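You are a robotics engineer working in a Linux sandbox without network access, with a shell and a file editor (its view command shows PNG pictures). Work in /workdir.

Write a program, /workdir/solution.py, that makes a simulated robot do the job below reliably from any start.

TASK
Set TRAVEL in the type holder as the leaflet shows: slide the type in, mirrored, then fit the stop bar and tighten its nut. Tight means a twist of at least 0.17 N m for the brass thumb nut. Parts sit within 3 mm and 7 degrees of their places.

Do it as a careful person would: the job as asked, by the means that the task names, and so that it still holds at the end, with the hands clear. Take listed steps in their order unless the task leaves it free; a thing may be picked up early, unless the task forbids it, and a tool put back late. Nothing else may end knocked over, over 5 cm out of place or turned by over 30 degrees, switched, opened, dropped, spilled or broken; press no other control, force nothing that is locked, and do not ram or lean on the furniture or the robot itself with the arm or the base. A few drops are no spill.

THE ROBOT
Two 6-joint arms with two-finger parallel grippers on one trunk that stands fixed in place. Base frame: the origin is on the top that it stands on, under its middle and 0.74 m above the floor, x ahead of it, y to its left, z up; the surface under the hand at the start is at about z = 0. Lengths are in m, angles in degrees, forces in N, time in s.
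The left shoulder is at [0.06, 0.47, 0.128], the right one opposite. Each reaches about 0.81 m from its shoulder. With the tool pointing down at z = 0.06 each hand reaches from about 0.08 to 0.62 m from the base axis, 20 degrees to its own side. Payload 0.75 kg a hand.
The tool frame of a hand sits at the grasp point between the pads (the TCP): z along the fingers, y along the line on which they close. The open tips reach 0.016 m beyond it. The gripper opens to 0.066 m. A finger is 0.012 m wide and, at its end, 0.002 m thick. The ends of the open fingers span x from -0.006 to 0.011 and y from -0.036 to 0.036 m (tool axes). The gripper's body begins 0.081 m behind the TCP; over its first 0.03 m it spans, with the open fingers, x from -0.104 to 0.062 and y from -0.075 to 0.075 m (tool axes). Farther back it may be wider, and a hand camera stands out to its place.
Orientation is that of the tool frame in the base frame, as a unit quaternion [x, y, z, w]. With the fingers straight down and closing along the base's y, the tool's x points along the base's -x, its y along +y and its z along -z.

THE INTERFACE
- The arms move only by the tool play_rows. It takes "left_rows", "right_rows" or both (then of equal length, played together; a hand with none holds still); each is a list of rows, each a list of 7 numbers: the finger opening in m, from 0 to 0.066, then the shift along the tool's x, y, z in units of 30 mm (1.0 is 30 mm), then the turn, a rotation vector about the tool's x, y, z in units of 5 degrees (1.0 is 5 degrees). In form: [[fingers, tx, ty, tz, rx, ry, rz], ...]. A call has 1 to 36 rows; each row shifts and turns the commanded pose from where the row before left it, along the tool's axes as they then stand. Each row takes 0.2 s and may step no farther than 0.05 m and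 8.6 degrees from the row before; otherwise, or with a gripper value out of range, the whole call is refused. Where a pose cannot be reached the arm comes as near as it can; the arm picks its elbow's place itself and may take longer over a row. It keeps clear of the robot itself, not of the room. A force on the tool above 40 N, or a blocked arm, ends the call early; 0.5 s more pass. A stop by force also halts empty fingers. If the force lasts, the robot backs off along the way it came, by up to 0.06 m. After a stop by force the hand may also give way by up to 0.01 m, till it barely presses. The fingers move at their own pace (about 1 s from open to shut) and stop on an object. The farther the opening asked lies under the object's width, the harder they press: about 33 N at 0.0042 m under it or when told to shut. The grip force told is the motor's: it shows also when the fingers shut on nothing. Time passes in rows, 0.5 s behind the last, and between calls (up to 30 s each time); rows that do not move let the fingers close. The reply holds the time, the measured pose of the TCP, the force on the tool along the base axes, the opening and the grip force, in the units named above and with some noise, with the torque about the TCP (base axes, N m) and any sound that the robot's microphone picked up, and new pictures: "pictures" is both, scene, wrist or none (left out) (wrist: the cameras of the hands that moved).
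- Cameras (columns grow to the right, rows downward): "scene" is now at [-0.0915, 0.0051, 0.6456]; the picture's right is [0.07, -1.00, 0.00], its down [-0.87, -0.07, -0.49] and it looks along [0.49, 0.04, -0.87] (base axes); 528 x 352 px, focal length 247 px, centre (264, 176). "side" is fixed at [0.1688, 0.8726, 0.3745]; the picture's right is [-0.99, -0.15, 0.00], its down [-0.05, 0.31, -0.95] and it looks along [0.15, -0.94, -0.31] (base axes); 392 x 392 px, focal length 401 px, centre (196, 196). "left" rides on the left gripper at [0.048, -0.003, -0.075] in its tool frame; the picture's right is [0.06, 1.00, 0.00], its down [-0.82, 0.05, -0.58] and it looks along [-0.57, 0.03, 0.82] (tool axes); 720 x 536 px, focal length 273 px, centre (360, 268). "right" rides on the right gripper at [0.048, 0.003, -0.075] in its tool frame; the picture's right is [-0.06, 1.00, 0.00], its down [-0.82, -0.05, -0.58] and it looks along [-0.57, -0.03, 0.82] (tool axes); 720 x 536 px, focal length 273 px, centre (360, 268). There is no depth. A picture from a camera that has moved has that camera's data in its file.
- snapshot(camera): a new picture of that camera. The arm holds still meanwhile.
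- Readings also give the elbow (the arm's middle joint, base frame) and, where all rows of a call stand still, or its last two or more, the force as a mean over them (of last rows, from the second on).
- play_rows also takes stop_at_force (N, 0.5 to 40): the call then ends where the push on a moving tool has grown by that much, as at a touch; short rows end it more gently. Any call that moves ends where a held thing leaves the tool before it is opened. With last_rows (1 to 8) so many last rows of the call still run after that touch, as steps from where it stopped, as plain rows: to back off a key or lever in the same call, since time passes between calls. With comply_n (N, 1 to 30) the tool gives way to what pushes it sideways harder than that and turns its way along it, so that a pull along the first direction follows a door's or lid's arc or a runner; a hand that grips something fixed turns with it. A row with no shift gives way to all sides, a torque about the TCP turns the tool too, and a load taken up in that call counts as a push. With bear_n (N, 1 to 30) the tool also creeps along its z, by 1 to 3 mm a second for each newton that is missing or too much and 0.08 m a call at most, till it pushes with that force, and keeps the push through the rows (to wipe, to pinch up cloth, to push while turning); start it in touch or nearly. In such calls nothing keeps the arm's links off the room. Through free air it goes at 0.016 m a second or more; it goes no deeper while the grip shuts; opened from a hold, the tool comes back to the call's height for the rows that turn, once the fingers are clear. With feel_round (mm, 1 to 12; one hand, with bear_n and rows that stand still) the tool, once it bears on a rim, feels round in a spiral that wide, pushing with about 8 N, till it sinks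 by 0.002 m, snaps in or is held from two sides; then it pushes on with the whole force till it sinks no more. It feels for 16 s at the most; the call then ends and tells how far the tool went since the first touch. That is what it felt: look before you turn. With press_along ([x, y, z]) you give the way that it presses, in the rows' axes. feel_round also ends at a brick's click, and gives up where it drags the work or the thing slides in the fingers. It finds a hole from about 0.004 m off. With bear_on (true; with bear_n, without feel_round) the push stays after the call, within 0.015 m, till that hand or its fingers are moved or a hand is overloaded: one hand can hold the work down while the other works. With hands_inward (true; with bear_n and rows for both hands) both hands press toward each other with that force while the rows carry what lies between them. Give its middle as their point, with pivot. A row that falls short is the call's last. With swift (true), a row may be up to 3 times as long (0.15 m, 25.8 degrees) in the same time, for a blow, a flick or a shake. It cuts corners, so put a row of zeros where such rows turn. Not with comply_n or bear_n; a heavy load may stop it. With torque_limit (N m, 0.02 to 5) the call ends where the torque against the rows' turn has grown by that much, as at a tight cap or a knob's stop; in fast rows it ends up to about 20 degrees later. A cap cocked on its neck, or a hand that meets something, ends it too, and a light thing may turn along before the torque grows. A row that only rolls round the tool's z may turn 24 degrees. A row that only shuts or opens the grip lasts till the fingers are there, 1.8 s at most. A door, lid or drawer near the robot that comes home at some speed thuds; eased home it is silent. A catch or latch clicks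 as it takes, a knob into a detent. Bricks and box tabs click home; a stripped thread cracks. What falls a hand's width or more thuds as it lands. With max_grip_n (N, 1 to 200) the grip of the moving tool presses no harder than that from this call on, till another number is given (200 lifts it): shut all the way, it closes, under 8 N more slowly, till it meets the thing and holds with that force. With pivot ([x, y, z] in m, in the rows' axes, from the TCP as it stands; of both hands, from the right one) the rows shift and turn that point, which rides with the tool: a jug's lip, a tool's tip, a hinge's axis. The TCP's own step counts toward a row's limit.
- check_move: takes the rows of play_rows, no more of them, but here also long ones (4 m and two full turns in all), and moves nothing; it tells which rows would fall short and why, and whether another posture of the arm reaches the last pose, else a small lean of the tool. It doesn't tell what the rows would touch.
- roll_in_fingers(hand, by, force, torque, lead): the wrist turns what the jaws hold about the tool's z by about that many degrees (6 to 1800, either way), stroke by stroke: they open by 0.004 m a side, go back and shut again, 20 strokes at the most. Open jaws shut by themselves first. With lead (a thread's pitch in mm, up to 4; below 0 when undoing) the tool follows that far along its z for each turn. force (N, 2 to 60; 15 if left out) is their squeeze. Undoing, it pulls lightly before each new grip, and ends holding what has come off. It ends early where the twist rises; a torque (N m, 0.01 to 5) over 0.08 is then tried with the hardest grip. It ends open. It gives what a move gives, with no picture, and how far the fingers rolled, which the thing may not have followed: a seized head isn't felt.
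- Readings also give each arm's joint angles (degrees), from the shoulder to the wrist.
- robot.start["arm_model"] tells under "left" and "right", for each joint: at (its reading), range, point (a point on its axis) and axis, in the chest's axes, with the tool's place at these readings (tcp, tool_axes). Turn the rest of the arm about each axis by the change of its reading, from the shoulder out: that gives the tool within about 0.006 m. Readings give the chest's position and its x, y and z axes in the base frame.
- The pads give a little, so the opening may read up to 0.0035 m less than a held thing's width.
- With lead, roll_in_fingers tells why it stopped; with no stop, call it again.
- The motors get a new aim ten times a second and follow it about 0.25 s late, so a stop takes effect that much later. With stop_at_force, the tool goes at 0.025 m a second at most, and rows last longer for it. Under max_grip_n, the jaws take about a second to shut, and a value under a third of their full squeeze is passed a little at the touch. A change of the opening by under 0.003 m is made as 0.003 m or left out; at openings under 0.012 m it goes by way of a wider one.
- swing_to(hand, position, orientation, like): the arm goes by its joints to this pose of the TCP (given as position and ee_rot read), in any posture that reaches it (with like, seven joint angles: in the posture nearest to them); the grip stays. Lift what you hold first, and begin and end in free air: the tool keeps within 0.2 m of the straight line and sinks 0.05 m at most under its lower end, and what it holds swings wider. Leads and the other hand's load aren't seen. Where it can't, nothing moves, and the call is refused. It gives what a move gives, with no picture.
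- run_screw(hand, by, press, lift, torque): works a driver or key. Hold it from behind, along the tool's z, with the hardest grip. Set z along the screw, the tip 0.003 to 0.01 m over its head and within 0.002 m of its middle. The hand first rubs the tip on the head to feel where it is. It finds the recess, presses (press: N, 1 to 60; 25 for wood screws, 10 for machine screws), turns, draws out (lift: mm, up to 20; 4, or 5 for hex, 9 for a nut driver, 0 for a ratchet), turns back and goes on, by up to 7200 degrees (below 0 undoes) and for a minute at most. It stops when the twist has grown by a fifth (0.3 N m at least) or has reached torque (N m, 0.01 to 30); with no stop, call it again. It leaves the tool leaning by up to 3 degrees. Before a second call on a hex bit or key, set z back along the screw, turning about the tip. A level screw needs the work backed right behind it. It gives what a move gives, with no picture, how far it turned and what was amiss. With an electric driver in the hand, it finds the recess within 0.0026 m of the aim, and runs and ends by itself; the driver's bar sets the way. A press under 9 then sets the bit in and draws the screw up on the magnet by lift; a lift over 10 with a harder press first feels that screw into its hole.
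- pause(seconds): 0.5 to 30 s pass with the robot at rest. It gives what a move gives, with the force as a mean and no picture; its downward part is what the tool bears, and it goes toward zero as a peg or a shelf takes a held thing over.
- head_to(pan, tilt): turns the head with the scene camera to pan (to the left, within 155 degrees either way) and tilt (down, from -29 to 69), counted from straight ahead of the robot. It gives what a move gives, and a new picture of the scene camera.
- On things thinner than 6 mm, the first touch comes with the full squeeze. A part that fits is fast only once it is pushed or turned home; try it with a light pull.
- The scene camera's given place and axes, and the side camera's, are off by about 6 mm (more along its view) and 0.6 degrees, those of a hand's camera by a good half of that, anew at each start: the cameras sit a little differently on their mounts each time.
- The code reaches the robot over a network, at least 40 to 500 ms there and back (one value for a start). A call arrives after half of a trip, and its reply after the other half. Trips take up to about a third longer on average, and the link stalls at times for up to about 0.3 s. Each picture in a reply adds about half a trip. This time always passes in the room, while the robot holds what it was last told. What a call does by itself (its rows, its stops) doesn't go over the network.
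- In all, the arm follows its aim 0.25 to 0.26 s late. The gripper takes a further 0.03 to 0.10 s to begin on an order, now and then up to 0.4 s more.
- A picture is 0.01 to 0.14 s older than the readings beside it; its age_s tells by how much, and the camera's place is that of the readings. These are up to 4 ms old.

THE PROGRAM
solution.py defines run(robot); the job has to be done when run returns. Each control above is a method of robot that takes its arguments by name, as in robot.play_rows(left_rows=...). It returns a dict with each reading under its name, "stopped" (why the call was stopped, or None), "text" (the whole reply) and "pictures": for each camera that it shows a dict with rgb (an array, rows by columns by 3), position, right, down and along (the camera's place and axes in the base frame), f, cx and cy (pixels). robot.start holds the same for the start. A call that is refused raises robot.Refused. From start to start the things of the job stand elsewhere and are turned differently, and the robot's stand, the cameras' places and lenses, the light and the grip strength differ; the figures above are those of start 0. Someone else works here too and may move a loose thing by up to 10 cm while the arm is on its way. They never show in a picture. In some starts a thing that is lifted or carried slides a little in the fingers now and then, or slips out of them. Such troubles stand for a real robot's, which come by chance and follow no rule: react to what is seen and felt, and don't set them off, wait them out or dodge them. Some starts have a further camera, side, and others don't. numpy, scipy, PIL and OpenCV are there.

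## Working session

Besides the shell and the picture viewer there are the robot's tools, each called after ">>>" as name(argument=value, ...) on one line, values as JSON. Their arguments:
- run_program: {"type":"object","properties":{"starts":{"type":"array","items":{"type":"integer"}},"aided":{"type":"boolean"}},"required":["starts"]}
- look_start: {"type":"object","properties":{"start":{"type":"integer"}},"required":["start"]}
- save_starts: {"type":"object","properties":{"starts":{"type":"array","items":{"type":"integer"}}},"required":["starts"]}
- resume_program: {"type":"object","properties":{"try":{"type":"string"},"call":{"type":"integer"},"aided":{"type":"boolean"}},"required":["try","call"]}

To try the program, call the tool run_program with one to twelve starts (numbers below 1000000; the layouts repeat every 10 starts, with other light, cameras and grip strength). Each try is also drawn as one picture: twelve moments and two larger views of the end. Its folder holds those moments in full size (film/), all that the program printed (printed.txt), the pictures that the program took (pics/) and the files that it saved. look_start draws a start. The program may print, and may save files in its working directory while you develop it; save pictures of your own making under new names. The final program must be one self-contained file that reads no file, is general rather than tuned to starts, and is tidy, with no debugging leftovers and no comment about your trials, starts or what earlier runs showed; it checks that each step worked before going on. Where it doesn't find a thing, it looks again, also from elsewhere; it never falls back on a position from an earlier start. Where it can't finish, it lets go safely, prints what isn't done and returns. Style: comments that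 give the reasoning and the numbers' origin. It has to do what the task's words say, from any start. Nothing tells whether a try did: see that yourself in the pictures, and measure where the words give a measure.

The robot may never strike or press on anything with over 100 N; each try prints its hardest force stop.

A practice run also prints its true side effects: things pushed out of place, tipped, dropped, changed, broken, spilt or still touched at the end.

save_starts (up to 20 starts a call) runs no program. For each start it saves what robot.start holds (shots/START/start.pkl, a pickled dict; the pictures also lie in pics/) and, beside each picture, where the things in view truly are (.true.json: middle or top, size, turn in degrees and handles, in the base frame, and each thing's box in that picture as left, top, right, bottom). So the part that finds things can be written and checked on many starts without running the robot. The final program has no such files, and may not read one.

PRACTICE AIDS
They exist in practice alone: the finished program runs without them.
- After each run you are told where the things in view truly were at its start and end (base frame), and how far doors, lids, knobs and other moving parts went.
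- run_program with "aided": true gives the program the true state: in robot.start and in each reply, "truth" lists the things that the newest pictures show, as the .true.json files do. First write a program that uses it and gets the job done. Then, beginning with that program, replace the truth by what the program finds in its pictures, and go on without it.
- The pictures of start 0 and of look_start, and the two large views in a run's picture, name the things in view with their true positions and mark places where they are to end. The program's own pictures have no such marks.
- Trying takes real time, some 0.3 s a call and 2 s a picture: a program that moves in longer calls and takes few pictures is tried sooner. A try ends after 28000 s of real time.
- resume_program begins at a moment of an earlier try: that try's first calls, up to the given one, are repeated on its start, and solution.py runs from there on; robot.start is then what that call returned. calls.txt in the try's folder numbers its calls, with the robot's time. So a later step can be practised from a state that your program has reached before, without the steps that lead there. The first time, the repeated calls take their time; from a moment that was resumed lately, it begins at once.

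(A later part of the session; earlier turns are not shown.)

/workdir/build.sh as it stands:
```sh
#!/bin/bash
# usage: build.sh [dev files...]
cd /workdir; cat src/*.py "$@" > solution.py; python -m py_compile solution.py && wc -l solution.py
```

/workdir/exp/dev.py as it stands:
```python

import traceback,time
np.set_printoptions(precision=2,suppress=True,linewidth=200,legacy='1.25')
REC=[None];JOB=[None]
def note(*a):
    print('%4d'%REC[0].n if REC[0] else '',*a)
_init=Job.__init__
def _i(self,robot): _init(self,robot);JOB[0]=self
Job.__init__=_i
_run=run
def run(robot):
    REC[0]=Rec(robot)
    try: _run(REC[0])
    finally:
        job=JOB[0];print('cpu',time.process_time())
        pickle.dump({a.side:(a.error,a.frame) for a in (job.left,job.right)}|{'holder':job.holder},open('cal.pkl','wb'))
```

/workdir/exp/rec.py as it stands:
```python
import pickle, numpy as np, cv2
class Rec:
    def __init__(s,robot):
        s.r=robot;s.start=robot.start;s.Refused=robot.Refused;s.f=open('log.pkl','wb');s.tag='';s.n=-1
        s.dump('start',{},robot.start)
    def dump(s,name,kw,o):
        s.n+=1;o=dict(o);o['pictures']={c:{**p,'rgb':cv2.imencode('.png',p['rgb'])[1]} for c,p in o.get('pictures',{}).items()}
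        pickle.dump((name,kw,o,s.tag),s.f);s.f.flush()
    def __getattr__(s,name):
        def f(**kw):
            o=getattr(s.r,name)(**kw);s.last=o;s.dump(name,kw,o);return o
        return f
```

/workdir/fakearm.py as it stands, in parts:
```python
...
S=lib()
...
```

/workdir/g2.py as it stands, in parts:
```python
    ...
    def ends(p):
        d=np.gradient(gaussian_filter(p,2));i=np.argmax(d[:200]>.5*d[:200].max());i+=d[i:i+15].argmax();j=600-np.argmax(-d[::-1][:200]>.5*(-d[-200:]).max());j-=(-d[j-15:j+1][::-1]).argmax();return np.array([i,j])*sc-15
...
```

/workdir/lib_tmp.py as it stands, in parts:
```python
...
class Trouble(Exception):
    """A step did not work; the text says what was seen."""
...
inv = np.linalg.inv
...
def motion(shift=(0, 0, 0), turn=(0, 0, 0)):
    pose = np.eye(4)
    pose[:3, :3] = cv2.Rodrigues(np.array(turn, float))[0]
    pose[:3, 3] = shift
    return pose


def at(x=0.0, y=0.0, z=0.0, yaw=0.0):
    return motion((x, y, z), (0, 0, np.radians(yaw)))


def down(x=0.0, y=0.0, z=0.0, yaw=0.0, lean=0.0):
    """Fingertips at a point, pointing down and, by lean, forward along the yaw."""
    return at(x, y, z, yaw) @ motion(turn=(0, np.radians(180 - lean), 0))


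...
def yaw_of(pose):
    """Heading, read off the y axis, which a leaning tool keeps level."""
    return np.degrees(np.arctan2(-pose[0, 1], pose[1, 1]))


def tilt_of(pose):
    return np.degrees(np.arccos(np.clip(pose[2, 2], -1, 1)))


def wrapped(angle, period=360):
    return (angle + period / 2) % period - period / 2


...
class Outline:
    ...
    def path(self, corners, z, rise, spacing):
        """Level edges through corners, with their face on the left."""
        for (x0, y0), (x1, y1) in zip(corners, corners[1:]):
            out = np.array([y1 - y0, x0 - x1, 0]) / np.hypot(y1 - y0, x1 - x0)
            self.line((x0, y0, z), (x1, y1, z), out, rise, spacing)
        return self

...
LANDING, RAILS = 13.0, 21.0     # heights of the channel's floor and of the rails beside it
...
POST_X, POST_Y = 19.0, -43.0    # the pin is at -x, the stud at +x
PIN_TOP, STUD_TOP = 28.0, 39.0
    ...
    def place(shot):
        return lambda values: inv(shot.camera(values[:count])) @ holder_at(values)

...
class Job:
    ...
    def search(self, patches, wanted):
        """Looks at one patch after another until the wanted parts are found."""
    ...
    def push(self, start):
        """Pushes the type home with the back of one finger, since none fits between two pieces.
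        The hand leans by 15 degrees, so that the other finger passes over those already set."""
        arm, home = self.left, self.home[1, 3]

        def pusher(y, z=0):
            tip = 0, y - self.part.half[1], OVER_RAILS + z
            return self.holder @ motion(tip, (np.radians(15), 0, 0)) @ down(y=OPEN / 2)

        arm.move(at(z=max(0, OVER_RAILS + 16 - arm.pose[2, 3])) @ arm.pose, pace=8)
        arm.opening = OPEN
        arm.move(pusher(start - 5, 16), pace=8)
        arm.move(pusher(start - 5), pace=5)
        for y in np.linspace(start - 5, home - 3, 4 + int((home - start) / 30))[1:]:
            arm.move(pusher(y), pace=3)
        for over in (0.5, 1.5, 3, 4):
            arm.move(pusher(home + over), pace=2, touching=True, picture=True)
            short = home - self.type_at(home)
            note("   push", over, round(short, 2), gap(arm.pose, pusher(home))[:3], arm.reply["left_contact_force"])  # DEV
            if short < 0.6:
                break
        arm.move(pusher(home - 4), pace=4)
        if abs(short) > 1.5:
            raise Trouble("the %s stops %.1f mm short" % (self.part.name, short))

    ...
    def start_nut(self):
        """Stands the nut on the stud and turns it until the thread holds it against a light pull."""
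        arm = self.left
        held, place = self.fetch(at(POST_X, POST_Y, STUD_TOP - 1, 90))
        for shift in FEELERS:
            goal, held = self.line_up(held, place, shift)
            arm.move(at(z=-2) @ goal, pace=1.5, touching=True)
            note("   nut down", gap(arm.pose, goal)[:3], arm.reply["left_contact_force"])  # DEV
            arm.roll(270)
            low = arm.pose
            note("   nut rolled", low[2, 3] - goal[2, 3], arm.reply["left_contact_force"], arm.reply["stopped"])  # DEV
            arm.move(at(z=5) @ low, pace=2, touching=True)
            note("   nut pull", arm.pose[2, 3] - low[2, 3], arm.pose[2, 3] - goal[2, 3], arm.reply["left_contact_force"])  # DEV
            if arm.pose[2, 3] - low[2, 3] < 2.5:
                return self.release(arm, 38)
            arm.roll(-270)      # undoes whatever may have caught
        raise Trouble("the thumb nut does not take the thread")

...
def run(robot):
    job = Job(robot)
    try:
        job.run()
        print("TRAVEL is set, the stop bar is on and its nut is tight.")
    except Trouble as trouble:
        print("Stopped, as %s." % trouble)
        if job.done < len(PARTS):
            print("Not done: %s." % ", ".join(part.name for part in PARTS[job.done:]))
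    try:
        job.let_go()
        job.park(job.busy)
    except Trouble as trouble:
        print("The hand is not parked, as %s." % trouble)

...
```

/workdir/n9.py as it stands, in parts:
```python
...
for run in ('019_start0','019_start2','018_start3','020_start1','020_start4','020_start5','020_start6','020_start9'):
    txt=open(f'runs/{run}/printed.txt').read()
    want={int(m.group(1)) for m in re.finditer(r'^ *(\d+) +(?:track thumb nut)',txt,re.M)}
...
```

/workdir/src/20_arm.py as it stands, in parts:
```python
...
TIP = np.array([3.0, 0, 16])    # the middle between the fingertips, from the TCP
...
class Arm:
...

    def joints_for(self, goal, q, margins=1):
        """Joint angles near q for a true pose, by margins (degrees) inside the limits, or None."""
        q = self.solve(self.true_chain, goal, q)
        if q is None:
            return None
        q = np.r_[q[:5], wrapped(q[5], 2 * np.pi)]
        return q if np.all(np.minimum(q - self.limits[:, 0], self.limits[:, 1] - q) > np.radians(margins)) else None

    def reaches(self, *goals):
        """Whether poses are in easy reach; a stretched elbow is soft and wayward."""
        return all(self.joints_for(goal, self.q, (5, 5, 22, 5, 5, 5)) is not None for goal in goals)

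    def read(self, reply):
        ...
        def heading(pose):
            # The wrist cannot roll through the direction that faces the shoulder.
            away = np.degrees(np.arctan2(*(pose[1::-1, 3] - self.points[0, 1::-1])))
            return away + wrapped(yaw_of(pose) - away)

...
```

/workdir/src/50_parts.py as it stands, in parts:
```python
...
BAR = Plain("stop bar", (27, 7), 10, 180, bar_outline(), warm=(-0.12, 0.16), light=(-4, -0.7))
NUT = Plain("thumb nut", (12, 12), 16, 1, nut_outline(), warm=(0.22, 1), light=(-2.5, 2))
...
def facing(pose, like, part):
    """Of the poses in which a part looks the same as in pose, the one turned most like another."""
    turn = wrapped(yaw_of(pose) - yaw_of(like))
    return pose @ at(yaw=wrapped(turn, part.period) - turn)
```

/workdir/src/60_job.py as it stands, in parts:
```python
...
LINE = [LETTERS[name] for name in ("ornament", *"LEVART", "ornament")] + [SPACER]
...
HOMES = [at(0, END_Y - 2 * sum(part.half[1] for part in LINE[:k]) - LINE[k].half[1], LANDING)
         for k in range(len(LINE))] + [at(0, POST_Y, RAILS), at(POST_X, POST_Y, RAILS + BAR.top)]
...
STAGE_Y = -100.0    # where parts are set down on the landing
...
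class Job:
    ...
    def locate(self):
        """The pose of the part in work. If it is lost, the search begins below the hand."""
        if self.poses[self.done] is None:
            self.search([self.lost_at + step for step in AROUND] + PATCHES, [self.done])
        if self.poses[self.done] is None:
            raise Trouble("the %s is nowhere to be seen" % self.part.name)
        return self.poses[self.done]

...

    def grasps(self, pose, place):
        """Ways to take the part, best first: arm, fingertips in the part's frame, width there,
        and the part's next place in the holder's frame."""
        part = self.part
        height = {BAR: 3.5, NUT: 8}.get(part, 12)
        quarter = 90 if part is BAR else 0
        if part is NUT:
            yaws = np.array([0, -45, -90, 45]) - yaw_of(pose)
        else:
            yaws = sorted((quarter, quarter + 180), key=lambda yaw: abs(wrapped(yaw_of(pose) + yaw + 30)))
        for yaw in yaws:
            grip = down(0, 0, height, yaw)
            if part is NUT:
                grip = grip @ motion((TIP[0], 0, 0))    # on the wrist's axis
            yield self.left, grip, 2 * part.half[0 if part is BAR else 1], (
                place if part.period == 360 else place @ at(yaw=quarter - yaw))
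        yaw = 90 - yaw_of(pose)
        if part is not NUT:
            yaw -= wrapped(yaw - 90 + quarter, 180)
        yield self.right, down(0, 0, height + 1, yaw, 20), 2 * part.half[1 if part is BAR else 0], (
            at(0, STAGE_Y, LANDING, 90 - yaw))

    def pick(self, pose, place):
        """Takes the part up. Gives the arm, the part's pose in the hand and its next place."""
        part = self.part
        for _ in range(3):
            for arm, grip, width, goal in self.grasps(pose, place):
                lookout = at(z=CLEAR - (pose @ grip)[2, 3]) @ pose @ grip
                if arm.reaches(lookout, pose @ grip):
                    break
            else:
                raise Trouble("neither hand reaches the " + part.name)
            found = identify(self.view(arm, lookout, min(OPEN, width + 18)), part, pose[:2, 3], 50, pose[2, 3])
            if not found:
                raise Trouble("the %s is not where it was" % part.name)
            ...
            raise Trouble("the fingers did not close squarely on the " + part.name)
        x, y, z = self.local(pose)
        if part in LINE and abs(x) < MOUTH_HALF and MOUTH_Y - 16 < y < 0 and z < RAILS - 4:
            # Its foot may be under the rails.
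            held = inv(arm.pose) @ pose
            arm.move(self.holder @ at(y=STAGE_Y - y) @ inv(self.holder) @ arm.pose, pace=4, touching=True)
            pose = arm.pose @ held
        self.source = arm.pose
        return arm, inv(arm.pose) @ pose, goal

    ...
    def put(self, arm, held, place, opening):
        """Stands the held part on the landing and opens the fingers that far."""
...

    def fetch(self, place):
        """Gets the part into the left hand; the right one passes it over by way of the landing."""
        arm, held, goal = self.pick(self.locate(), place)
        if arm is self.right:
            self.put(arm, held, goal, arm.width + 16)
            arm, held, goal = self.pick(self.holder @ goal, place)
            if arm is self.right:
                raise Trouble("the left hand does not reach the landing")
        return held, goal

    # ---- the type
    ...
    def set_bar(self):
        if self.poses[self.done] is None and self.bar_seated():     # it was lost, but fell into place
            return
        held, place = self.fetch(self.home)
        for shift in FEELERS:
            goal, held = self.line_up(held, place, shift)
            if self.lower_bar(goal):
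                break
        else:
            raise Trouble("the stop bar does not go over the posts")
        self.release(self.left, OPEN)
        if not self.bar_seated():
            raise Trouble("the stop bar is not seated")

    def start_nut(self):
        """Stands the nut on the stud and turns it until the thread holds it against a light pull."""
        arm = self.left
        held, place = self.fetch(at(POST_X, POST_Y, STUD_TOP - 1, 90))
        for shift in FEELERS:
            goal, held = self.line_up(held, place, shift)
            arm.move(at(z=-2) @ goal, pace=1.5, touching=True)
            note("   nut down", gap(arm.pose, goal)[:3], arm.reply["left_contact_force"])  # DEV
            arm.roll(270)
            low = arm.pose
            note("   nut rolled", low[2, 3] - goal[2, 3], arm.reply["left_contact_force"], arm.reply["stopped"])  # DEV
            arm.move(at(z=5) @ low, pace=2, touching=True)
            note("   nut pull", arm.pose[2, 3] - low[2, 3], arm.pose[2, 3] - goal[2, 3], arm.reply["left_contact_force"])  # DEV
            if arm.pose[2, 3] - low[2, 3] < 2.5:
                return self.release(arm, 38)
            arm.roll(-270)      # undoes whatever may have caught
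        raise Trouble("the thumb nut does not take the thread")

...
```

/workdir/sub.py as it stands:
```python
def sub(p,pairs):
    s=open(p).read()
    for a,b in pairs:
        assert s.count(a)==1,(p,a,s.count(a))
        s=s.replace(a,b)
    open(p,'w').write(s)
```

```bash
cd /workdir && python - <<'EOF'
from sub import sub
sub('src/20_arm.py',[('''        """Whether poses are in easy reach; a stretched elbow is soft and wayward."""
        return all(self.joints_for(goal, self.q, (5, 5, 22, 5, 5, 5)) is not None for goal in goals)
''','''        """Whether poses are in easy reach. A stretched elbow is soft and wayward, and one that is
        folded to within 26 degrees of its limit lets the hand meet the arm's foot."""
        return all(self.joints_for(goal, self.q, (5, 5, 28, 5, 5, 5)) is not None for goal in goals)
''')])
s=open('src/20_arm.py').read()
s=s.replace('''        """Whether poses are in easy reach. A stretched elbow is soft and wayward, and one that is
        folded to within 26 degrees of its limit lets the hand meet the arm's foot."""
        return all(self.joints_for(goal, self.q, (5, 5, 28, 5, 5, 5)) is not None for goal in goals)
''','''        """Whether poses are in easy reach. A stretched elbow is soft and wayward; folded beyond
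        152 degrees, it lets the hand meet the arm's own foot."""
        postures = (self.joints_for(goal, self.q, 5) for goal in goals)
        return all(q is not None and 24 < np.degrees(q[2]) < 150 for q in postures)
''').replace('''    def joints_for(self, goal, q, margins=1):
        """Joint angles near q for a true pose, by margins (degrees) inside the limits, or None."""''','''    def joints_for(self, goal, q, margin=1):
        """Joint angles near q for a true pose, by margin degrees inside the limits, or None."""''').replace('np.radians(margins)','np.radians(margin)')
open('src/20_arm.py','w').write(s)
s=open('src/60_job.py').read()
a=s.index('    def grasps(self');b=s.index('    def pick(self')
s=s[:a]+'''    def grasps(self, pose):
        """Ways to take the part, best first: arm, fingertips in the part's frame, and the width
        there. The left hand takes a type by its sides, which leaves its foot free for the rails,
        and the bar by its ends. The right hand faces the other way, and leans to reach the holder."""
        part = self.part
        height = {BAR: 3.5, NUT: 8}.get(part, 12)
        for arm, lean in ((self.left, 0), (self.right, 20), (self.left, -15), (self.left, -30), (self.left, 20)):
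            crosswise = (part is BAR) != (arm is self.right)
            ahead = (90 if arm is self.right else -20) - yaw_of(pose)
            yaws = ahead + np.array([0, -45, 45]) if part is NUT else 90 * crosswise + np.array([0, 180])
            for yaw in sorted(yaws, key=lambda yaw: abs(wrapped(yaw - ahead))):
                grip = down(0, 0, height + abs(lean) / 20, yaw, lean)
                if part is NUT and not lean:
                    grip = grip @ motion((TIP[0], 0, 0))    # on the wrist's axis
                yield arm, grip, 2 * part.half[0 if crosswise else 1]

'''+s[b:]
open('src/60_job.py','w').write(s)
sub('src/60_job.py',[('''    def pick(self, pose, place):
        """Takes the part up. Gives the arm, the part's pose in the hand and its next place."""''','''    def pick(self, pose):
        """Takes the part up. Gives the arm and the part's pose in its hand."""'''),
('for arm, grip, width, goal in self.grasps(pose, place):','for arm, grip, width in self.grasps(pose):'),
('return arm, inv(arm.pose) @ pose, goal','return arm, inv(arm.pose) @ pose'),
('''    def fetch(self, place):
        """Gets the part into the left hand; the right one passes it over by way of the landing."""
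        arm, held, goal = self.pick(self.locate(), place)
        if arm is self.right:
            self.put(arm, held, goal, arm.width + 16)
            arm, held, goal = self.pick(self.holder @ goal, place)
            if arm is self.right:
                raise Trouble("the left hand does not reach the landing")
        return held, goal
''','''    def fetch(self, place, heading=0):
        """Gets the part into the upright left hand, if need be by way of the landing. Gives its
        pose in the hand and, of the places that look the same, that with the hand nearest to heading."""
        arm, held = self.pick(self.locate())
        for _ in range(2):
            if arm is self.left and tilt_of(held) > 170:
                return held, facing(place, down(yaw=heading) @ held, self.part)
            stage = at(0, STAGE_Y, LANDING, (90 if arm is self.right else 0) - yaw_of(inv(held)))
            self.put(arm, held, stage, arm.width + 16)
            arm, held = self.pick(self.holder @ stage)
        raise Trouble("the left hand does not reach the landing")
'''),
('held, place = self.fetch(self.home)','held, place = self.fetch(self.home, 90)'),
('held, place = self.fetch(at(POST_X, POST_Y, STUD_TOP - 1, 90))','held, place = self.fetch(at(POST_X, POST_Y, STUD_TOP - 1), 90)'),
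])
EOF
grep -n "def facing" -A5 src/50_parts.py; python - <<'EOF'
import sys;sys.path.insert(0,'/workdir')
from fakearm import *
for part,place,yaw,h in((S.BAR,S.HOMES[9],90,90),(S.BAR,S.HOMES[9],270,90),(S.NUT,S.HOMES[10],-20,90),(S.LINE[0],S.at(),180,0),(S.LINE[1],S.at(),180,0)):
    held=np.linalg.inv(S.down(0,0,8,yaw));p=S.facing(place,S.down(yaw=h)@held,part);print(part.name,S.tilt_of(held),S.yaw_of(p),S.yaw_of(p@np.linalg.inv(held)))
EOF
```

```text
182:def facing(pose, like, part):
183-    """Of the poses in which a part looks the same as in pose, the one turned most like another."""
184-    turn = wrapped(yaw_of(pose) - yaw_of(like))
185-    return pose @ at(yaw=wrapped(turn, part.period) - turn)
186-
187-
stop bar 180.0 -0.0 90.0
stop bar 180.0 180.0 89.99999999999999
thumb nut 180.0 110.0 90.0
ornament 180.0 180.0 -1.4033418597069752e-14
L 180.0 -0.0 180.0
```

```bash
cd /workdir && ./build.sh exp/rec.py exp/dev.py && cat > rep.py <<'EOF'
"""rep.py NNN : short report of a batch"""
import sys,glob,re,numpy as np
for d in sorted(glob.glob('runs/%s_start*'%sys.argv[1]),key=lambda s:int(s.split('start')[1])):
    T=open(d+'/printed.txt').read().split('\n');print('#####',d,[l for l in T if l.startswith(('TRAVEL','Stopped','Not done','The hand','Traceback'))])
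    first=True
    for l in T:
        if '==' in l: first=False
        m=re.search(r'\[(.*?)\]',l);v=np.array(m.group(1).split(),float) if m and ',' not in m.group(1) else None
        show='TROUBLE' in l or ('found' in l and not first) or 'tighten' in l or ' slide ' in l or 'nut pull' in l or 'nut down' in l
        if ' look ' in l and v is not None: show=np.hypot(*v[:2])>4 or float(l.split()[-1])<.86
        if ' track ' in l: show=np.abs(v).max()>2.3 or float(l.split()[-1])<.78
        if ' stroke ' in l: show='False' in l
        if ' holder ' in l and v is not None and 'TROUBLE' not in l: show=np.abs(v).max()>1.6 or float(l.split()[-2])<.6
        if ' push ' in l: show=float(l.split()[2])>2
        if ' bar ' in l[:14]: show=v[2]<-2.5
        if 'seated' in l and 'TROUBLE' not in l: show=float(l.split()[-2])<.72
        if ' cal ' in l: show=min(map(float,re.findall(r'\[(.*?)\]',l)[1].split()))<.65
        if show: print(l[:170].replace('; the commanded pose is now the measured one',''))
EOF
```

```text
1332 solution.py
```

>>> run_program(starts=[7,21,29,30,32,33,34,35,36,38], aided=true)

```text
start 7: the program ran to its end; ended at 1119 s after 570 calls; force stops 0; side effects: none; picture: runs/022_start7/film.png
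truly, at the start (base frame, m): brass diamond ornament middle [0.261, 0.401, 0.014], turned -103.0 degrees; brass l letter middle [0.264, -0.064, 0.014], turned -86.0 degrees; brass e letter middle [0.25, 0.352, 0.014], turned -103.0 degrees; brass v letter middle [0.197, 0.416, 0.014], turned -103.0 degrees; brass a letter middle [0.208, -0.067, 0.014], turned -86.0 degrees; brass r letter middle [0.314, 0.338, 0.014], turned -103.0 degrees; brass t letter middle [0.325, 0.386, 0.014], turned -103.0 degrees; brass diamond ornament middle [0.32, -0.06, 0.014], turned -86.0 degrees; blank type spacer middle [0.211, -0.117, 0.014], turned -86.0 degrees; black stop bar middle [0.383, -0.081, 0.009], turned 4.0 degrees; brass thumb nut middle [0.327, -0.11, 0.012], turned -176.0 degrees; terrazzo candle base middle [0.33, -0.495, 0.064], turned -90.0 degrees; candle holder leaflet middle [0.605, -0.495, 0.133], turned -90.0 degrees; teal drum bead middle [0.374, -0.315, 0.02], turned -90.0 degrees; purple drum bead middle [0.446, -0.315, 0.02], turned -90.0 degrees; wooden ball bead middle [0.302, -0.315, 0.023], turned -90.0 degrees
truly, at the end (base frame, m): brass diamond ornament middle [0.33, 0.236, 0.024], turned -90.0 degrees; brass l letter middle [0.33, 0.221, 0.024], turned -90.0 degrees; brass e letter middle [0.33, 0.206, 0.024], turned -90.0 degrees; brass v letter middle [0.33, 0.188, 0.024], turned -90.0 degrees; brass a letter middle [0.33, 0.169, 0.024], turned -90.0 degrees; brass r letter middle [0.329, 0.15, 0.024], turned -90.0 degrees; brass t letter middle [0.329, 0.132, 0.024], turned -90.0 degrees; brass diamond ornament middle [0.329, 0.117, 0.024], turned -90.0 degrees; blank type spacer middle [0.33, 0.103, 0.024], turned -90.0 degrees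; black stop bar middle [0.33, 0.088, 0.027], turned 90.0 degrees; brass thumb nut middle [0.348, 0.089, 0.039], turned -72.0 degrees; green type tray middle [0.274, 0.373, 0.004], turned -103.0 degrees; brass k letter middle [0.186, 0.367, 0.014], turned -103.0 degrees; pink saucer bead middle [0.23, -0.243, 0.016], turned -90.0 degrees; teal drum bead middle [0.302, -0.243, 0.02], turned -90.0 degrees; pink saucer bead middle [0.23, -0.315, 0.016], turned -90.0 degrees
-0.  ] 0.98
 457    stroke 37.0 36.9 True 180 0.07 24.1 [ 19.33 -42.61  42.74] None
 460       track thumb nut [ 0.16 -0.29  0.07] [-0.08 -0.02 -0.  ] 0.98
 463    stroke 36.2 36.3 True -180 0.06 23.0 [ 20.73 -42.32  42.06] None
 466       track thumb nut [-0.17 -0.05  0.31] [-0.05 -0.01 -0.  ] 0.98
 473       settle 7 [-0.06  0.54 -0.36] [-0.12 -0.02  0.01]
 476    stroke 35.5 35.8 True 180 0.05 23.8 [ 20.81 -42.57  45.67] None
 479       track thumb nut [-0.03  0.02 -0.17] [-0.04  0.01  0.  ] 0.93
 484    stroke 34.7 34.5 True -180 0.08 23.0 [ 18.9  -42.32  41.44] None
 487       track thumb nut [ 0.3  -0.4   0.23] [-0.07 -0.01 -0.  ] 0.95
 493    stroke 33.9 34.2 True 180 0.04 24.1 [ 20.13 -41.88  40.65] None
 496       track thumb nut [-0.11  0.22  0.39] [-0.05 -0.01 -0.  ] 0.96
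 502    stroke 33.2 33.6 True 180 0.08 23.0 [ 18.76 -42.15  39.43] None
 505       track thumb nut [-0.16 -0.07  0.25] [-0.04 -0.    0.  ] 0.94
 510    stroke 32.4 32.7 False 22 -0.09 24.1 [ 17.57 -42.76  40.48] stopped in row 21 (left hand): the torque grew by the amount asked; the commanded pose is now the measured one
 512       track thumb nut [-0.85  0.33  0.89] [-0.03  0.02 -0.  ] 0.96
 520       settle 7 [0.68 0.38 1.05] [-0.04 -0.24  0.02]
 540    tighten [0.07 0.   0.   0.03 0.03] [0.   0.   0.06 0.04 0.04 0.06 0.05 0.03 0.06 0.01 0.07 0.03 0.05 0.06 0.02 0.01] 0.046 23.0 None
 542       track thumb nut [ 0.6  -0.6   0.74] [-0.06 -0.   -0.  ] 0.98
 548    stroke 32.2 33.0 False -104 -0.17 23.0 [ 19.57 -41.86  39.78] stopped in row 4 (left hand): the torque grew by the amount asked; the commanded pose is now the measured one
 550       track thumb nut [-0.28  0.45  0.47] [-0.03  0.03 -0.  ] 0.93
 563    tighten [0.05 0.08 0.01 0.05 0.04] [0.   0.   0.07 0.08 0.16 0.26 0.28 0.37] 0.299 23.0 None
 566       holder [0.98 1.04] -0.31 0.74 172
 566    final ornament [ 0.1  -0.44  0.01] 1.0
 566    final L [-0.69 -0.38  0.7 ] 1.0
 566    final E [-0.43  0.04  1.14] 1.0
 566    final V [-0.6   0.18  0.61] 1.0
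 566    final A [-0.69  0.65  0.99] 0.99
 567       holder [ 0.33 -0.18] -0.01 0.81 189
 567    final R [-0.7   0.31  1.08] 1.0
 567    final T [-0.69  0.24  1.4 ] 1.0
 568       holder [-0.14 -0.62] 0.02 0.79 182
 568    final ornament [-0.36  0.82  0.13] 1.0
 568    final spacer [-0.02  0.33  0.79] 1.0
 568    final stop bar [ 0.51 -0.58  1.21] 0.56
 568    final thumb nut [-0.75 -0.33  0.4 ] 0.99
TRAVEL is set, the stop bar is on and its nut is tight.
cpu 41.817228452

start 21: the program ran to its end; ended at 1275 s after 585 calls; force stops 0; side effects: none; picture: runs/022_start21/film.png
truly, at the start (base frame, m): brass diamond ornament middle [0.284, 0.465, 0.014], turned -82.0 degrees; brass l letter middle [0.293, -0.053, 0.014], turned -83.0 degrees; brass e letter middle [0.291, 0.415, 0.014], turned -82.0 degrees; brass v letter middle [0.219, 0.455, 0.014], turned -82.0 degrees; brass a letter middle [0.238, -0.06, 0.014], turned -83.0 degrees; brass r letter middle [0.357, 0.424, 0.014], turned -82.0 degrees; brass t letter middle [0.35, 0.474, 0.014], turned -82.0 degrees; brass diamond ornament middle [0.349, -0.046, 0.014], turned -83.0 degrees; blank type spacer middle [0.244, -0.109, 0.014], turned -83.0 degrees; black stop bar middle [0.414, -0.063, 0.009], turned 7.0 degrees; brass thumb nut middle [0.359, -0.095, 0.012], turned -173.0 degrees; terrazzo candle base middle [0.33, -0.445, 0.064], turned -90.0 degrees; candle holder leaflet middle [0.605, -0.445, 0.133], turned -90.0 degrees; green saucer bead middle [0.446, -0.625, 0.016], turned -90.0 degrees; teal drum bead middle [0.374, -0.265, 0.02], turned -90.0 degrees; beeswax candle middle [0.374, -0.697, 0.051], turned -90.0 degrees
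truly, at the end (base frame, m): brass diamond ornament middle [0.327, 0.289, 0.024], turned -95.0 degrees; brass l letter middle [0.326, 0.274, 0.024], turned -95.0 degrees; brass e letter middle [0.325, 0.259, 0.024], turned -95.0 degrees; brass v letter middle [0.323, 0.241, 0.024], turned -95.0 degrees; brass a letter middle [0.321, 0.222, 0.024], turned -95.0 degrees; brass r letter middle [0.32, 0.203, 0.024], turned -95.0 degrees; brass t letter middle [0.319, 0.186, 0.024], turned -95.0 degrees; brass diamond ornament middle [0.318, 0.17, 0.024], turned -95.0 degrees; blank type spacer middle [0.317, 0.157, 0.024], turned -95.0 degrees; black stop bar middle [0.315, 0.142, 0.027], turned 86.0 degrees; brass thumb nut middle [0.334, 0.141, 0.039], turned -79.0 degrees; brass k letter middle [0.226, 0.406, 0.014], turned -82.0 degrees; green type tray middle [0.307, 0.442, 0.004], turned -82.0 degrees; wooden ball bead middle [0.302, -0.265, 0.023], turned -90.0 degrees; pink saucer bead middle [0.23, -0.265, 0.016], turned -90.0 degrees; teal drum bead middle [0.302, -0.193, 0.02], turned -90.0 degrees
8] None
 509       track thumb nut [ 0.1  -0.01 -0.04] [-0.06  0.03 -0.  ] 0.95
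 514    stroke 33.2 33.1 True 180 0.05 23.099999999999998 [ 18.49 -42.25  39.91] None
 517       track thumb nut [-0.08  0.39 -0.54] [-0.03  0.04  0.  ] 0.96
 525       settle 7 [ 1.3  -1.04 -1.78] [-0.23 -0.15  0.15]
 528    stroke 32.4 31.9 True 180 0.07 24.0 [ 17.71 -42.63  40.48] None
 531       track thumb nut [-0.4  -0.39 -0.12] [-0.07  0.04 -0.  ] 0.94
 536    stroke 31.7 31.5 False -23 0.01 0.0 [ 22.99 -46.61  42.6 ] stopped in row 28 (left hand): the held thing left the tool; the commanded pose is now the measured one
 538       track thumb nut [0. 0. 0.] [0. 0. 0.] 0
Trying again, as the thumb nut is not where it should be.
 538    TROUBLE the thumb nut is not where it should be left [340.49 135.12  41.26] 38.1 time: 1194.8
left_position: [0.3525, 0.1376, 0.0577]
left_ee_rot: [-0.259, 0.966, -0.003, 0.015]
left_contact_force: [2.8, -1.7, -0.5]
left_wrist_torque: [0.07, -0.01, -0.07]
left_width: 0.0381
left_grip_force: 0.6
left_joint angles: [49.3, 21.9, 0.0, 93.2, -1.6, 63.9, 79.9]
left_elbow: [0.1691, 0.3
 541       holder [0.04 0.06] -0.05 0.84 220
 542       holder [ 0.39 -0.46] 0.01 0.85 221
 543 found thumb nut [325.59 137.01  33.76] 0 1.0
 545       track thumb nut [-0.07 -0.29 -2.47] [-0.07  0.05  0.  ] 0.99
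 553       settle 7 [1.21 0.65 0.33] [ 0.03 -0.19  0.26]
 555    stroke 33.8 31.3 False 65 -0.02 23.3 [ 19.08 -42.47  41.35] stopped in row 12 (left hand): the torque grew by the amount asked; the commanded pose is now the measured one
 557       track thumb nut [-0.66  0.14  0.29] [-0.04  0.09 -0.  ] 0.96
 565       settle 7 [-0.08 -0.09 -0.11] [-0.05  0.09  0.22]
 578    tighten [-0.03  0.01 -0.02  0.06  0.05] [0.   0.   0.09 0.07 0.01 0.12 0.31 0.36 0.39] 0.351 23.099999999999998 None
 581       holder [0.38 0.73] -0.05 0.7 157
 581    final ornament [ 0.37 -0.2   0.39] 1.0
 581    final L [-0.53 -0.13  0.92] 1.0
 581    final E [-0.18  0.27  1.09] 0.98
 581    final V [-0.37  0.37  0.81] 1.0
 581    final A [-0.45  0.84  1.05] 0.97
 582       holder [ 0.24 -0.39] 0.06 0.76 167
 582    final R [-0.09  0.67  0.27] 1.0
 582    final T [-0.13  0.53  0.82] 0.97
 583       holder [0.22 0.05] -0.04 0.79 176
 583    final ornament [0.4  0.83 0.52] 1.0
 583    final spacer [0.37 0.67 0.57] 0.99
 583    final stop bar [-0.66 -0.51  3.16] 0.46
 583    final thumb nut [-0.59 -0.19  0.3 ] 0.99
TRAVEL is set, the stop bar is on and its nut is tight.
cpu 45.213362993

start 29: the program ran to its end; ended at 1169 s after 495 calls; force stops 0; side effects: none; picture: runs/022_start29/film.png
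truly, at the start (base frame, m): brass diamond ornament middle [0.296, 0.447, 0.014], turned -107.0 degrees; brass l letter middle [0.289, -0.033, 0.014], turned -83.0 degrees; brass e letter middle [0.281, 0.4, 0.014], turned -107.0 degrees; brass v letter middle [0.233, 0.467, 0.014], turned -107.0 degrees; brass a letter middle [0.233, -0.041, 0.014], turned -83.0 degrees; brass r letter middle [0.344, 0.38, 0.014], turned -107.0 degrees; brass t letter middle [0.359, 0.427, 0.014], turned -107.0 degrees; brass diamond ornament middle [0.344, -0.026, 0.014], turned -83.0 degrees; blank type spacer middle [0.24, -0.09, 0.014], turned -83.0 degrees; black stop bar middle [0.409, -0.043, 0.009], turned 7.0 degrees; brass thumb nut middle [0.355, -0.075, 0.012], turned -173.0 degrees; terrazzo candle base middle [0.33, -0.445, 0.064], turned -90.0 degrees; candle holder leaflet middle [0.605, -0.445, 0.133], turned -90.0 degrees; green saucer bead middle [0.446, -0.625, 0.016], turned -90.0 degrees; beeswax candle middle [0.374, -0.697, 0.051], turned -90.0 degrees; teal drum bead middle [0.374, -0.265, 0.02], turned -90.0 degrees
truly, at the end (base frame, m): brass diamond ornament middle [0.33, 0.286, 0.024], turned -90.0 degrees; brass l letter middle [0.33, 0.272, 0.024], turned -90.0 degrees; brass e letter middle [0.33, 0.256, 0.024], turned -90.0 degrees; brass v letter middle [0.33, 0.239, 0.024], turned -90.0 degrees; brass a letter middle [0.33, 0.219, 0.024], turned -90.0 degrees; brass r letter middle [0.329, 0.2, 0.024], turned -90.0 degrees; brass t letter middle [0.33, 0.183, 0.024], turned -90.0 degrees; brass diamond ornament middle [0.33, 0.167, 0.024], turned -90.0 degrees; blank type spacer middle [0.33, 0.154, 0.024], turned -90.0 degrees; black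 stop bar middle [0.33, 0.139, 0.027], turned 90.0 degrees; brass thumb nut middle [0.349, 0.139, 0.039], turned -71.0 degrees; brass k letter middle [0.218, 0.419, 0.014], turned -107.0 degrees; green type tray middle [0.307, 0.418, 0.004], turned -107.0 degrees; pink saucer bead middle [0.23, -0.265, 0.016], turned -90.0 degrees; wooden ball bead middle [0.302, -0.265, 0.023], turned -90.0 degrees; pink saucer bead middle [0.23, -0.193, 0.016], turned -90.0 degrees
81       track thumb nut [-0.16  0.01  0.24] [-0.07  0.12  0.  ] 0.96
 385    nut down [0.23 0.26 1.52] [0.1, 0.0, 4.4]
 386    nut rolled -2.768935475417301 [2.3, -0.6, 1.6] None
 387    nut pull -0.024109216594837335 -2.7930446920121383 [2.0, -5.3, -13.2]
 391       track thumb nut [-0.48 -0.52 -0.59] [-0.05  0.06 -0.  ] 0.9
 399    stroke 37.0 36.4 True -180 0.04 24.0 [ 18.33 -42.25  43.07] None
 402       track thumb nut [ 0.03  0.11 -0.6 ] [-0.06  0.04  0.  ] 0.96
 407    stroke 36.2 35.6 True -179 0.05 23.2 [ 19.66 -42.27  42.72] None
 410       track thumb nut [ 0.12  0.14 -0.83] [-0.06  0.04 -0.  ] 0.95
 413    stroke 35.5 34.6 True -179 0.07 24.0 [ 19.44 -42.54  42.03] None
 416       track thumb nut [ 0.17 -0.58  0.02] [-0.08 -0.    0.  ] 0.98
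 422    stroke 34.7 34.7 True -179 0.04 23.2 [ 19.91 -42.01  41.16] None
 425       track thumb nut [-0.36  0.25 -0.44] [-0.06  0.02  0.  ] 0.94
 432       settle 7 [-0.14  0.2   1.24] [ 0.02 -0.11 -0.06]
 435    stroke 33.9 33.5 True -179 0.06 24.0 [ 19.46 -42.22  39.49] None
 438       track thumb nut [ 0.1  -0.17  0.19] [-0.07 -0.    0.  ] 0.98
 445    stroke 33.2 33.4 True -179 0.08 23.2 [ 20.67 -42.1   40.17] None
 448       track thumb nut [ 0.01  0.13 -0.29] [-0.07  0.    0.  ] 0.99
 455    stroke 32.4 32.1 True -179 0.09 24.0 [ 18.99 -42.03  38.35] None
 458       track thumb nut [ 0.07 -0.29  0.43] [-0.08 -0.02  0.  ] 0.98
 466    stroke 31.7 32.1 False 75 0.01 23.2 [ 18.87 -41.72  38.1 ] stopped in row 11 (left hand): the torque grew by the amount asked; the commanded pose is now the measured one
 468       track thumb nut [-0.66  0.7  -0.03] [-0.04  0.06 -0.  ] 0.96
 476       settle 7 [-0.01 -0.54  1.02] [ 0.01 -0.12 -0.2 ]
 488    tighten [0.07 0.06 0.02 0.06 0.01] [ 0.    0.    0.05 -0.    0.15  0.21  0.31  0.34] 0.286 23.0 None
 491       holder [0.87 0.27] -0.19 0.69 170
 491    final ornament [0.2  0.2  0.51] 1.0
 491    final L [-0.86  0.21  1.49] 1.0
 491    final E [-0.67  0.67  1.36] 0.99
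 491    final V [0.06 0.74 1.1 ] 1.0
 491    final A [-0.3   1.15  1.35] 1.0
 492       holder [ 0.1  -0.13] 0.05 0.81 191
 492    final R [-0.44  0.91  0.76] 1.0
 492    final T [-0.18  0.81  1.05] 1.0
 493       holder [ 0.01 -0.01] 0.05 0.8 197
 493    final ornament [0.28 0.37 0.57] 1.0
 493    final spacer [-0.1   0.32  1.62] 1.0
 493    final stop bar [ 0.2  -0.67  1.92] 0.48
 493    final thumb nut [-0.21 -0.13 -0.64] 0.99
TRAVEL is set, the stop bar is on and its nut is tight.
cpu 39.030389801

start 30: the program ran to its end; ended at 1214 s after 579 calls; force stops 0; side effects: none; picture: runs/022_start30/film.png
truly, at the start (base frame, m): brass diamond ornament middle [0.302, 0.373, 0.014], turned -85.0 degrees; brass l letter middle [0.219, -0.066, 0.014], turned -88.0 degrees; brass e letter middle [0.306, 0.323, 0.014], turned -85.0 degrees; brass v letter middle [0.236, 0.368, 0.014], turned -85.0 degrees; brass a letter middle [0.163, -0.068, 0.014], turned -88.0 degrees; brass r letter middle [0.372, 0.329, 0.014], turned -85.0 degrees; brass t letter middle [0.368, 0.378, 0.014], turned -85.0 degrees; brass diamond ornament middle [0.275, -0.064, 0.014], turned -88.0 degrees; blank type spacer middle [0.165, -0.118, 0.014], turned -88.0 degrees; black stop bar middle [0.338, -0.086, 0.009], turned 2.0 degrees; brass thumb nut middle [0.281, -0.113, 0.012], turned -178.0 degrees; blue type tray middle [0.249, -0.09, 0.004], turned -88.0 degrees; brass p letter middle [0.221, -0.116, 0.014], turned -88.0 degrees; steel type holder middle [0.33, 0.132, 0.02], turned -90.0 degrees; teal drum bead middle [0.302, -0.243, 0.02], turned -90.0 degrees; pink saucer bead middle [0.23, -0.243, 0.016], turned -90.0 degrees
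truly, at the end (base frame, m): brass diamond ornament middle [0.327, 0.238, 0.024], turned -95.0 degrees; brass l letter middle [0.326, 0.224, 0.024], turned -95.0 degrees; brass e letter middle [0.324, 0.208, 0.024], turned -95.0 degrees; brass v letter middle [0.323, 0.191, 0.024], turned -95.0 degrees; brass a letter middle [0.321, 0.172, 0.024], turned -95.0 degrees; brass r letter middle [0.319, 0.153, 0.024], turned -95.0 degrees; brass t letter middle [0.318, 0.135, 0.024], turned -95.0 degrees; brass diamond ornament middle [0.317, 0.12, 0.024], turned -95.0 degrees; blank type spacer middle [0.316, 0.107, 0.024], turned -95.0 degrees; black stop bar middle [0.314, 0.092, 0.027], turned 85.0 degrees; brass thumb nut middle [0.333, 0.09, 0.039], turned -81.0 degrees; green type tray middle [0.323, 0.35, 0.004], turned -85.0 degrees; brass k letter middle [0.24, 0.318, 0.014], turned -85.0 degrees; pink saucer bead middle [0.23, -0.243, 0.016], turned -90.0 degrees; pink saucer bead middle [0.23, -0.315, 0.016], turned -90.0 degrees; teal drum bead middle [0.302, -0.243, 0.02], turned -90.0 degrees
 -179 0.05 23.099999999999998 [ 18.94 -42.44  40.55] None
 488       track thumb nut [-0.09  0.13 -0.66] [-0.06  0.04  0.  ] 0.94
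 496       settle 7 [ 0.19 -0.6  -0.56] [-0.09 -0.02 -0.04]
 499    stroke 32.4 31.8 True -179 0.07 24.0 [ 18.96 -42.63  40.45] None
 502       track thumb nut [-0.06  0.1  -0.88] [-0.03  0.06  0.  ] 0.93
 510    stroke 31.7 30.8 False -9 0.03 0.0 [ 22.48 -41.73  41.83] stopped in row 26 (left hand): the held thing left the tool; the commanded pose is now the measured one
 512       track thumb nut [-0.  0.  0.] [0. 0. 0.] 0
Trying again, as the thumb nut is not where it should be.
 512    TROUBLE the thumb nut is not where it should be left [349.45  94.06  39.68] 38.4 time: 1119.6
left_position: [0.349, 0.089, 0.0574]
left_ee_rot: [-0.289, 0.957, -0.019, -0.013]
left_contact_force: [1.1, 1.2, 0.6]
left_wrist_torque: [0.03, 0.0, -0.04]
left_width: 0.0384
left_grip_force: 0.9
left_joint angles: [51.9, 27.9, 0.0, 83.3, 2.5, 67.3, 84.5]
left_elbow: [0.1789, 0.3179, 0
 515       holder [-0.08 -0.1 ] -0.01 0.83 216
 516       holder [ 0.24 -0.21] -0.05 0.85 222
 517 found thumb nut [333.88  96.46  34.39] 0 1.0
 519       track thumb nut [-0.12 -1.29 -2.87] [-0.08 -0.01  0.  ] 0.9
 526    stroke 34.4 31.5 False 62 -0.12 23.099999999999998 [ 17.98 -44.35  41.83] stopped in row 13 (left hand): the torque grew by the amount asked; the commanded pose is now the measured one
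 528       track thumb nut [-0.41  0.86 -0.52] [-0.03  0.05  0.  ] 0.98
 536       settle 7 [ 0.95  1.88 -0.96] [ 0.14  0.3  -0.25]
 572    tighten [0.02 0.03 0.05 0.   0.06] [ 0.    0.    0.12  0.09  0.04  0.01  0.04  0.11  0.2   0.3   0.24  0.22  0.14  0.15  0.16  0.12  0.08  0.04  0.    0.11  0.2   0.3   0.24  0.18  0.14  0.17  0.12  0.12  0.07  0.02 -0.01  0.09] 0.25 23.099999999999998 None
 575       holder [0.84 0.11] -0.0 0.74 179
 575    final ornament [ 0.06 -0.11  0.61] 1.0
 575    final L [-0.56  0.06  0.79] 1.0
 575    final E [-0.47  0.45  1.06] 0.99
 575    final V [-0.39  0.49  0.54] 0.99
 575    final A [-0.49  0.96  1.24] 0.98
 576       holder [-0.   -0.04] -0.02 0.74 180
 576    final R [-0.38  0.54  0.72] 1.0
 576    final T [-0.61  0.48  0.89] 1.0
 577       holder [-0.13  0.13] -0.01 0.81 194
 577    final ornament [0.11 0.47 0.45] 1.0
 577    final spacer [-0.5   0.36  2.39] 1.0
 577    final stop bar [-0.61 -0.02  2.5 ] 0.45
 577    final thumb nut [-0.32 -0.24 -0.71] 0.99
TRAVEL is set, the stop bar is on and its nut is tight.
cpu 42.616687102

start 32: the program ran to its end; ended at 1362 s after 526 calls; force stops 0; side effects: none; picture: runs/022_start32/film.png
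truly, at the start (base frame, m): brass diamond ornament middle [0.274, 0.44, 0.014], turned -97.0 degrees; brass l letter middle [0.297, -0.011, 0.014], turned -103.0 degrees; brass e letter middle [0.269, 0.39, 0.014], turned -97.0 degrees; brass v letter middle [0.209, 0.447, 0.014], turned -97.0 degrees; brass a letter middle [0.242, 0.002, 0.014], turned -103.0 degrees; brass r letter middle [0.334, 0.383, 0.014], turned -97.0 degrees; brass t letter middle [0.34, 0.432, 0.014], turned -97.0 degrees; brass diamond ornament middle [0.352, -0.023, 0.014], turned -103.0 degrees; blank type spacer middle [0.231, -0.047, 0.014], turned -103.0 degrees; black stop bar middle [0.406, -0.062, 0.009], turned -13.0 degrees; brass thumb nut middle [0.344, -0.073, 0.012], turned 167.0 degrees; terrazzo candle base middle [0.33, -0.445, 0.064], turned -90.0 degrees; candle holder leaflet middle [0.605, -0.445, 0.133], turned -90.0 degrees; green saucer bead middle [0.446, -0.625, 0.016], turned -90.0 degrees; teal drum bead middle [0.374, -0.265, 0.02], turned -90.0 degrees; beeswax candle middle [0.374, -0.697, 0.051], turned -90.0 degrees
truly, at the end (base frame, m): brass diamond ornament middle [0.33, 0.287, 0.024], turned -90.0 degrees; brass l letter middle [0.329, 0.272, 0.024], turned -90.0 degrees; brass e letter middle [0.329, 0.257, 0.024], turned -90.0 degrees; brass v letter middle [0.329, 0.239, 0.024], turned -90.0 degrees; brass a letter middle [0.329, 0.22, 0.024], turned -90.0 degrees; brass r letter middle [0.329, 0.201, 0.024], turned -90.0 degrees; brass t letter middle [0.329, 0.183, 0.024], turned -90.0 degrees; brass diamond ornament middle [0.329, 0.168, 0.024], turned -90.0 degrees; blank type spacer middle [0.329, 0.155, 0.024], turned -90.0 degrees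; black stop bar middle [0.329, 0.139, 0.027], turned 90.0 degrees; brass thumb nut middle [0.348, 0.14, 0.039], turned -100.0 degrees; green type tray middle [0.29, 0.413, 0.004], turned -97.0 degrees; brass k letter middle [0.203, 0.398, 0.014], turned -97.0 degrees; wooden ball bead middle [0.302, -0.265, 0.023], turned -90.0 degrees; pink saucer bead middle [0.23, -0.265, 0.016], turned -90.0 degrees; teal drum bead middle [0.302, -0.193, 0.02], turned -90.0 degrees
09] [ 0.24  0.03 -0.  ] 0.94
 418       track thumb nut [ 0.06  0.13 -0.03] [ 0.46 -0.17  0.  ] 0.95
 425       settle 7 [ 0.02 -0.29  0.34] [-0.05  0.09 -0.04]
 426    nut down [ 0.05 -0.11  1.62] [0.1, 0.3, 4.2]
 427    nut rolled -2.9410612080776204 [0.8, 0.0, 0.8] None
 428    nut pull 0.6114522028888629 -2.3296090051887575 [1.0, -2.8, -14.5]
 432       track thumb nut [-0.78  0.52 -0.4 ] [-0.06  0.    0.  ] 0.94
 436    stroke 37.0 36.6 True 180 0.05 24.1 [ 18.53 -42.39  43.99] None
 439       track thumb nut [ 0.06 -0.48 -0.34] [-0.07 -0.   -0.  ] 0.94
 442    stroke 36.2 35.9 True 180 -0.0 23.099999999999998 [ 19.3  -41.91  43.98] None
 445       track thumb nut [-0.21  0.66 -0.43] [-0.04  0.03 -0.  ] 0.93
 449    stroke 35.5 35.0 True 179 0.02 24.1 [ 19.19 -42.78  42.57] None
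 452       track thumb nut [ 0.03 -0.32  0.12] [-0.05  0.01 -0.  ] 0.95
 460    stroke 34.7 34.8 True 179 0.07 23.099999999999998 [ 19.85 -42.51  42.26] None
 463       track thumb nut [ 0.    0.14 -0.27] [-0.05  0.    0.  ] 0.9
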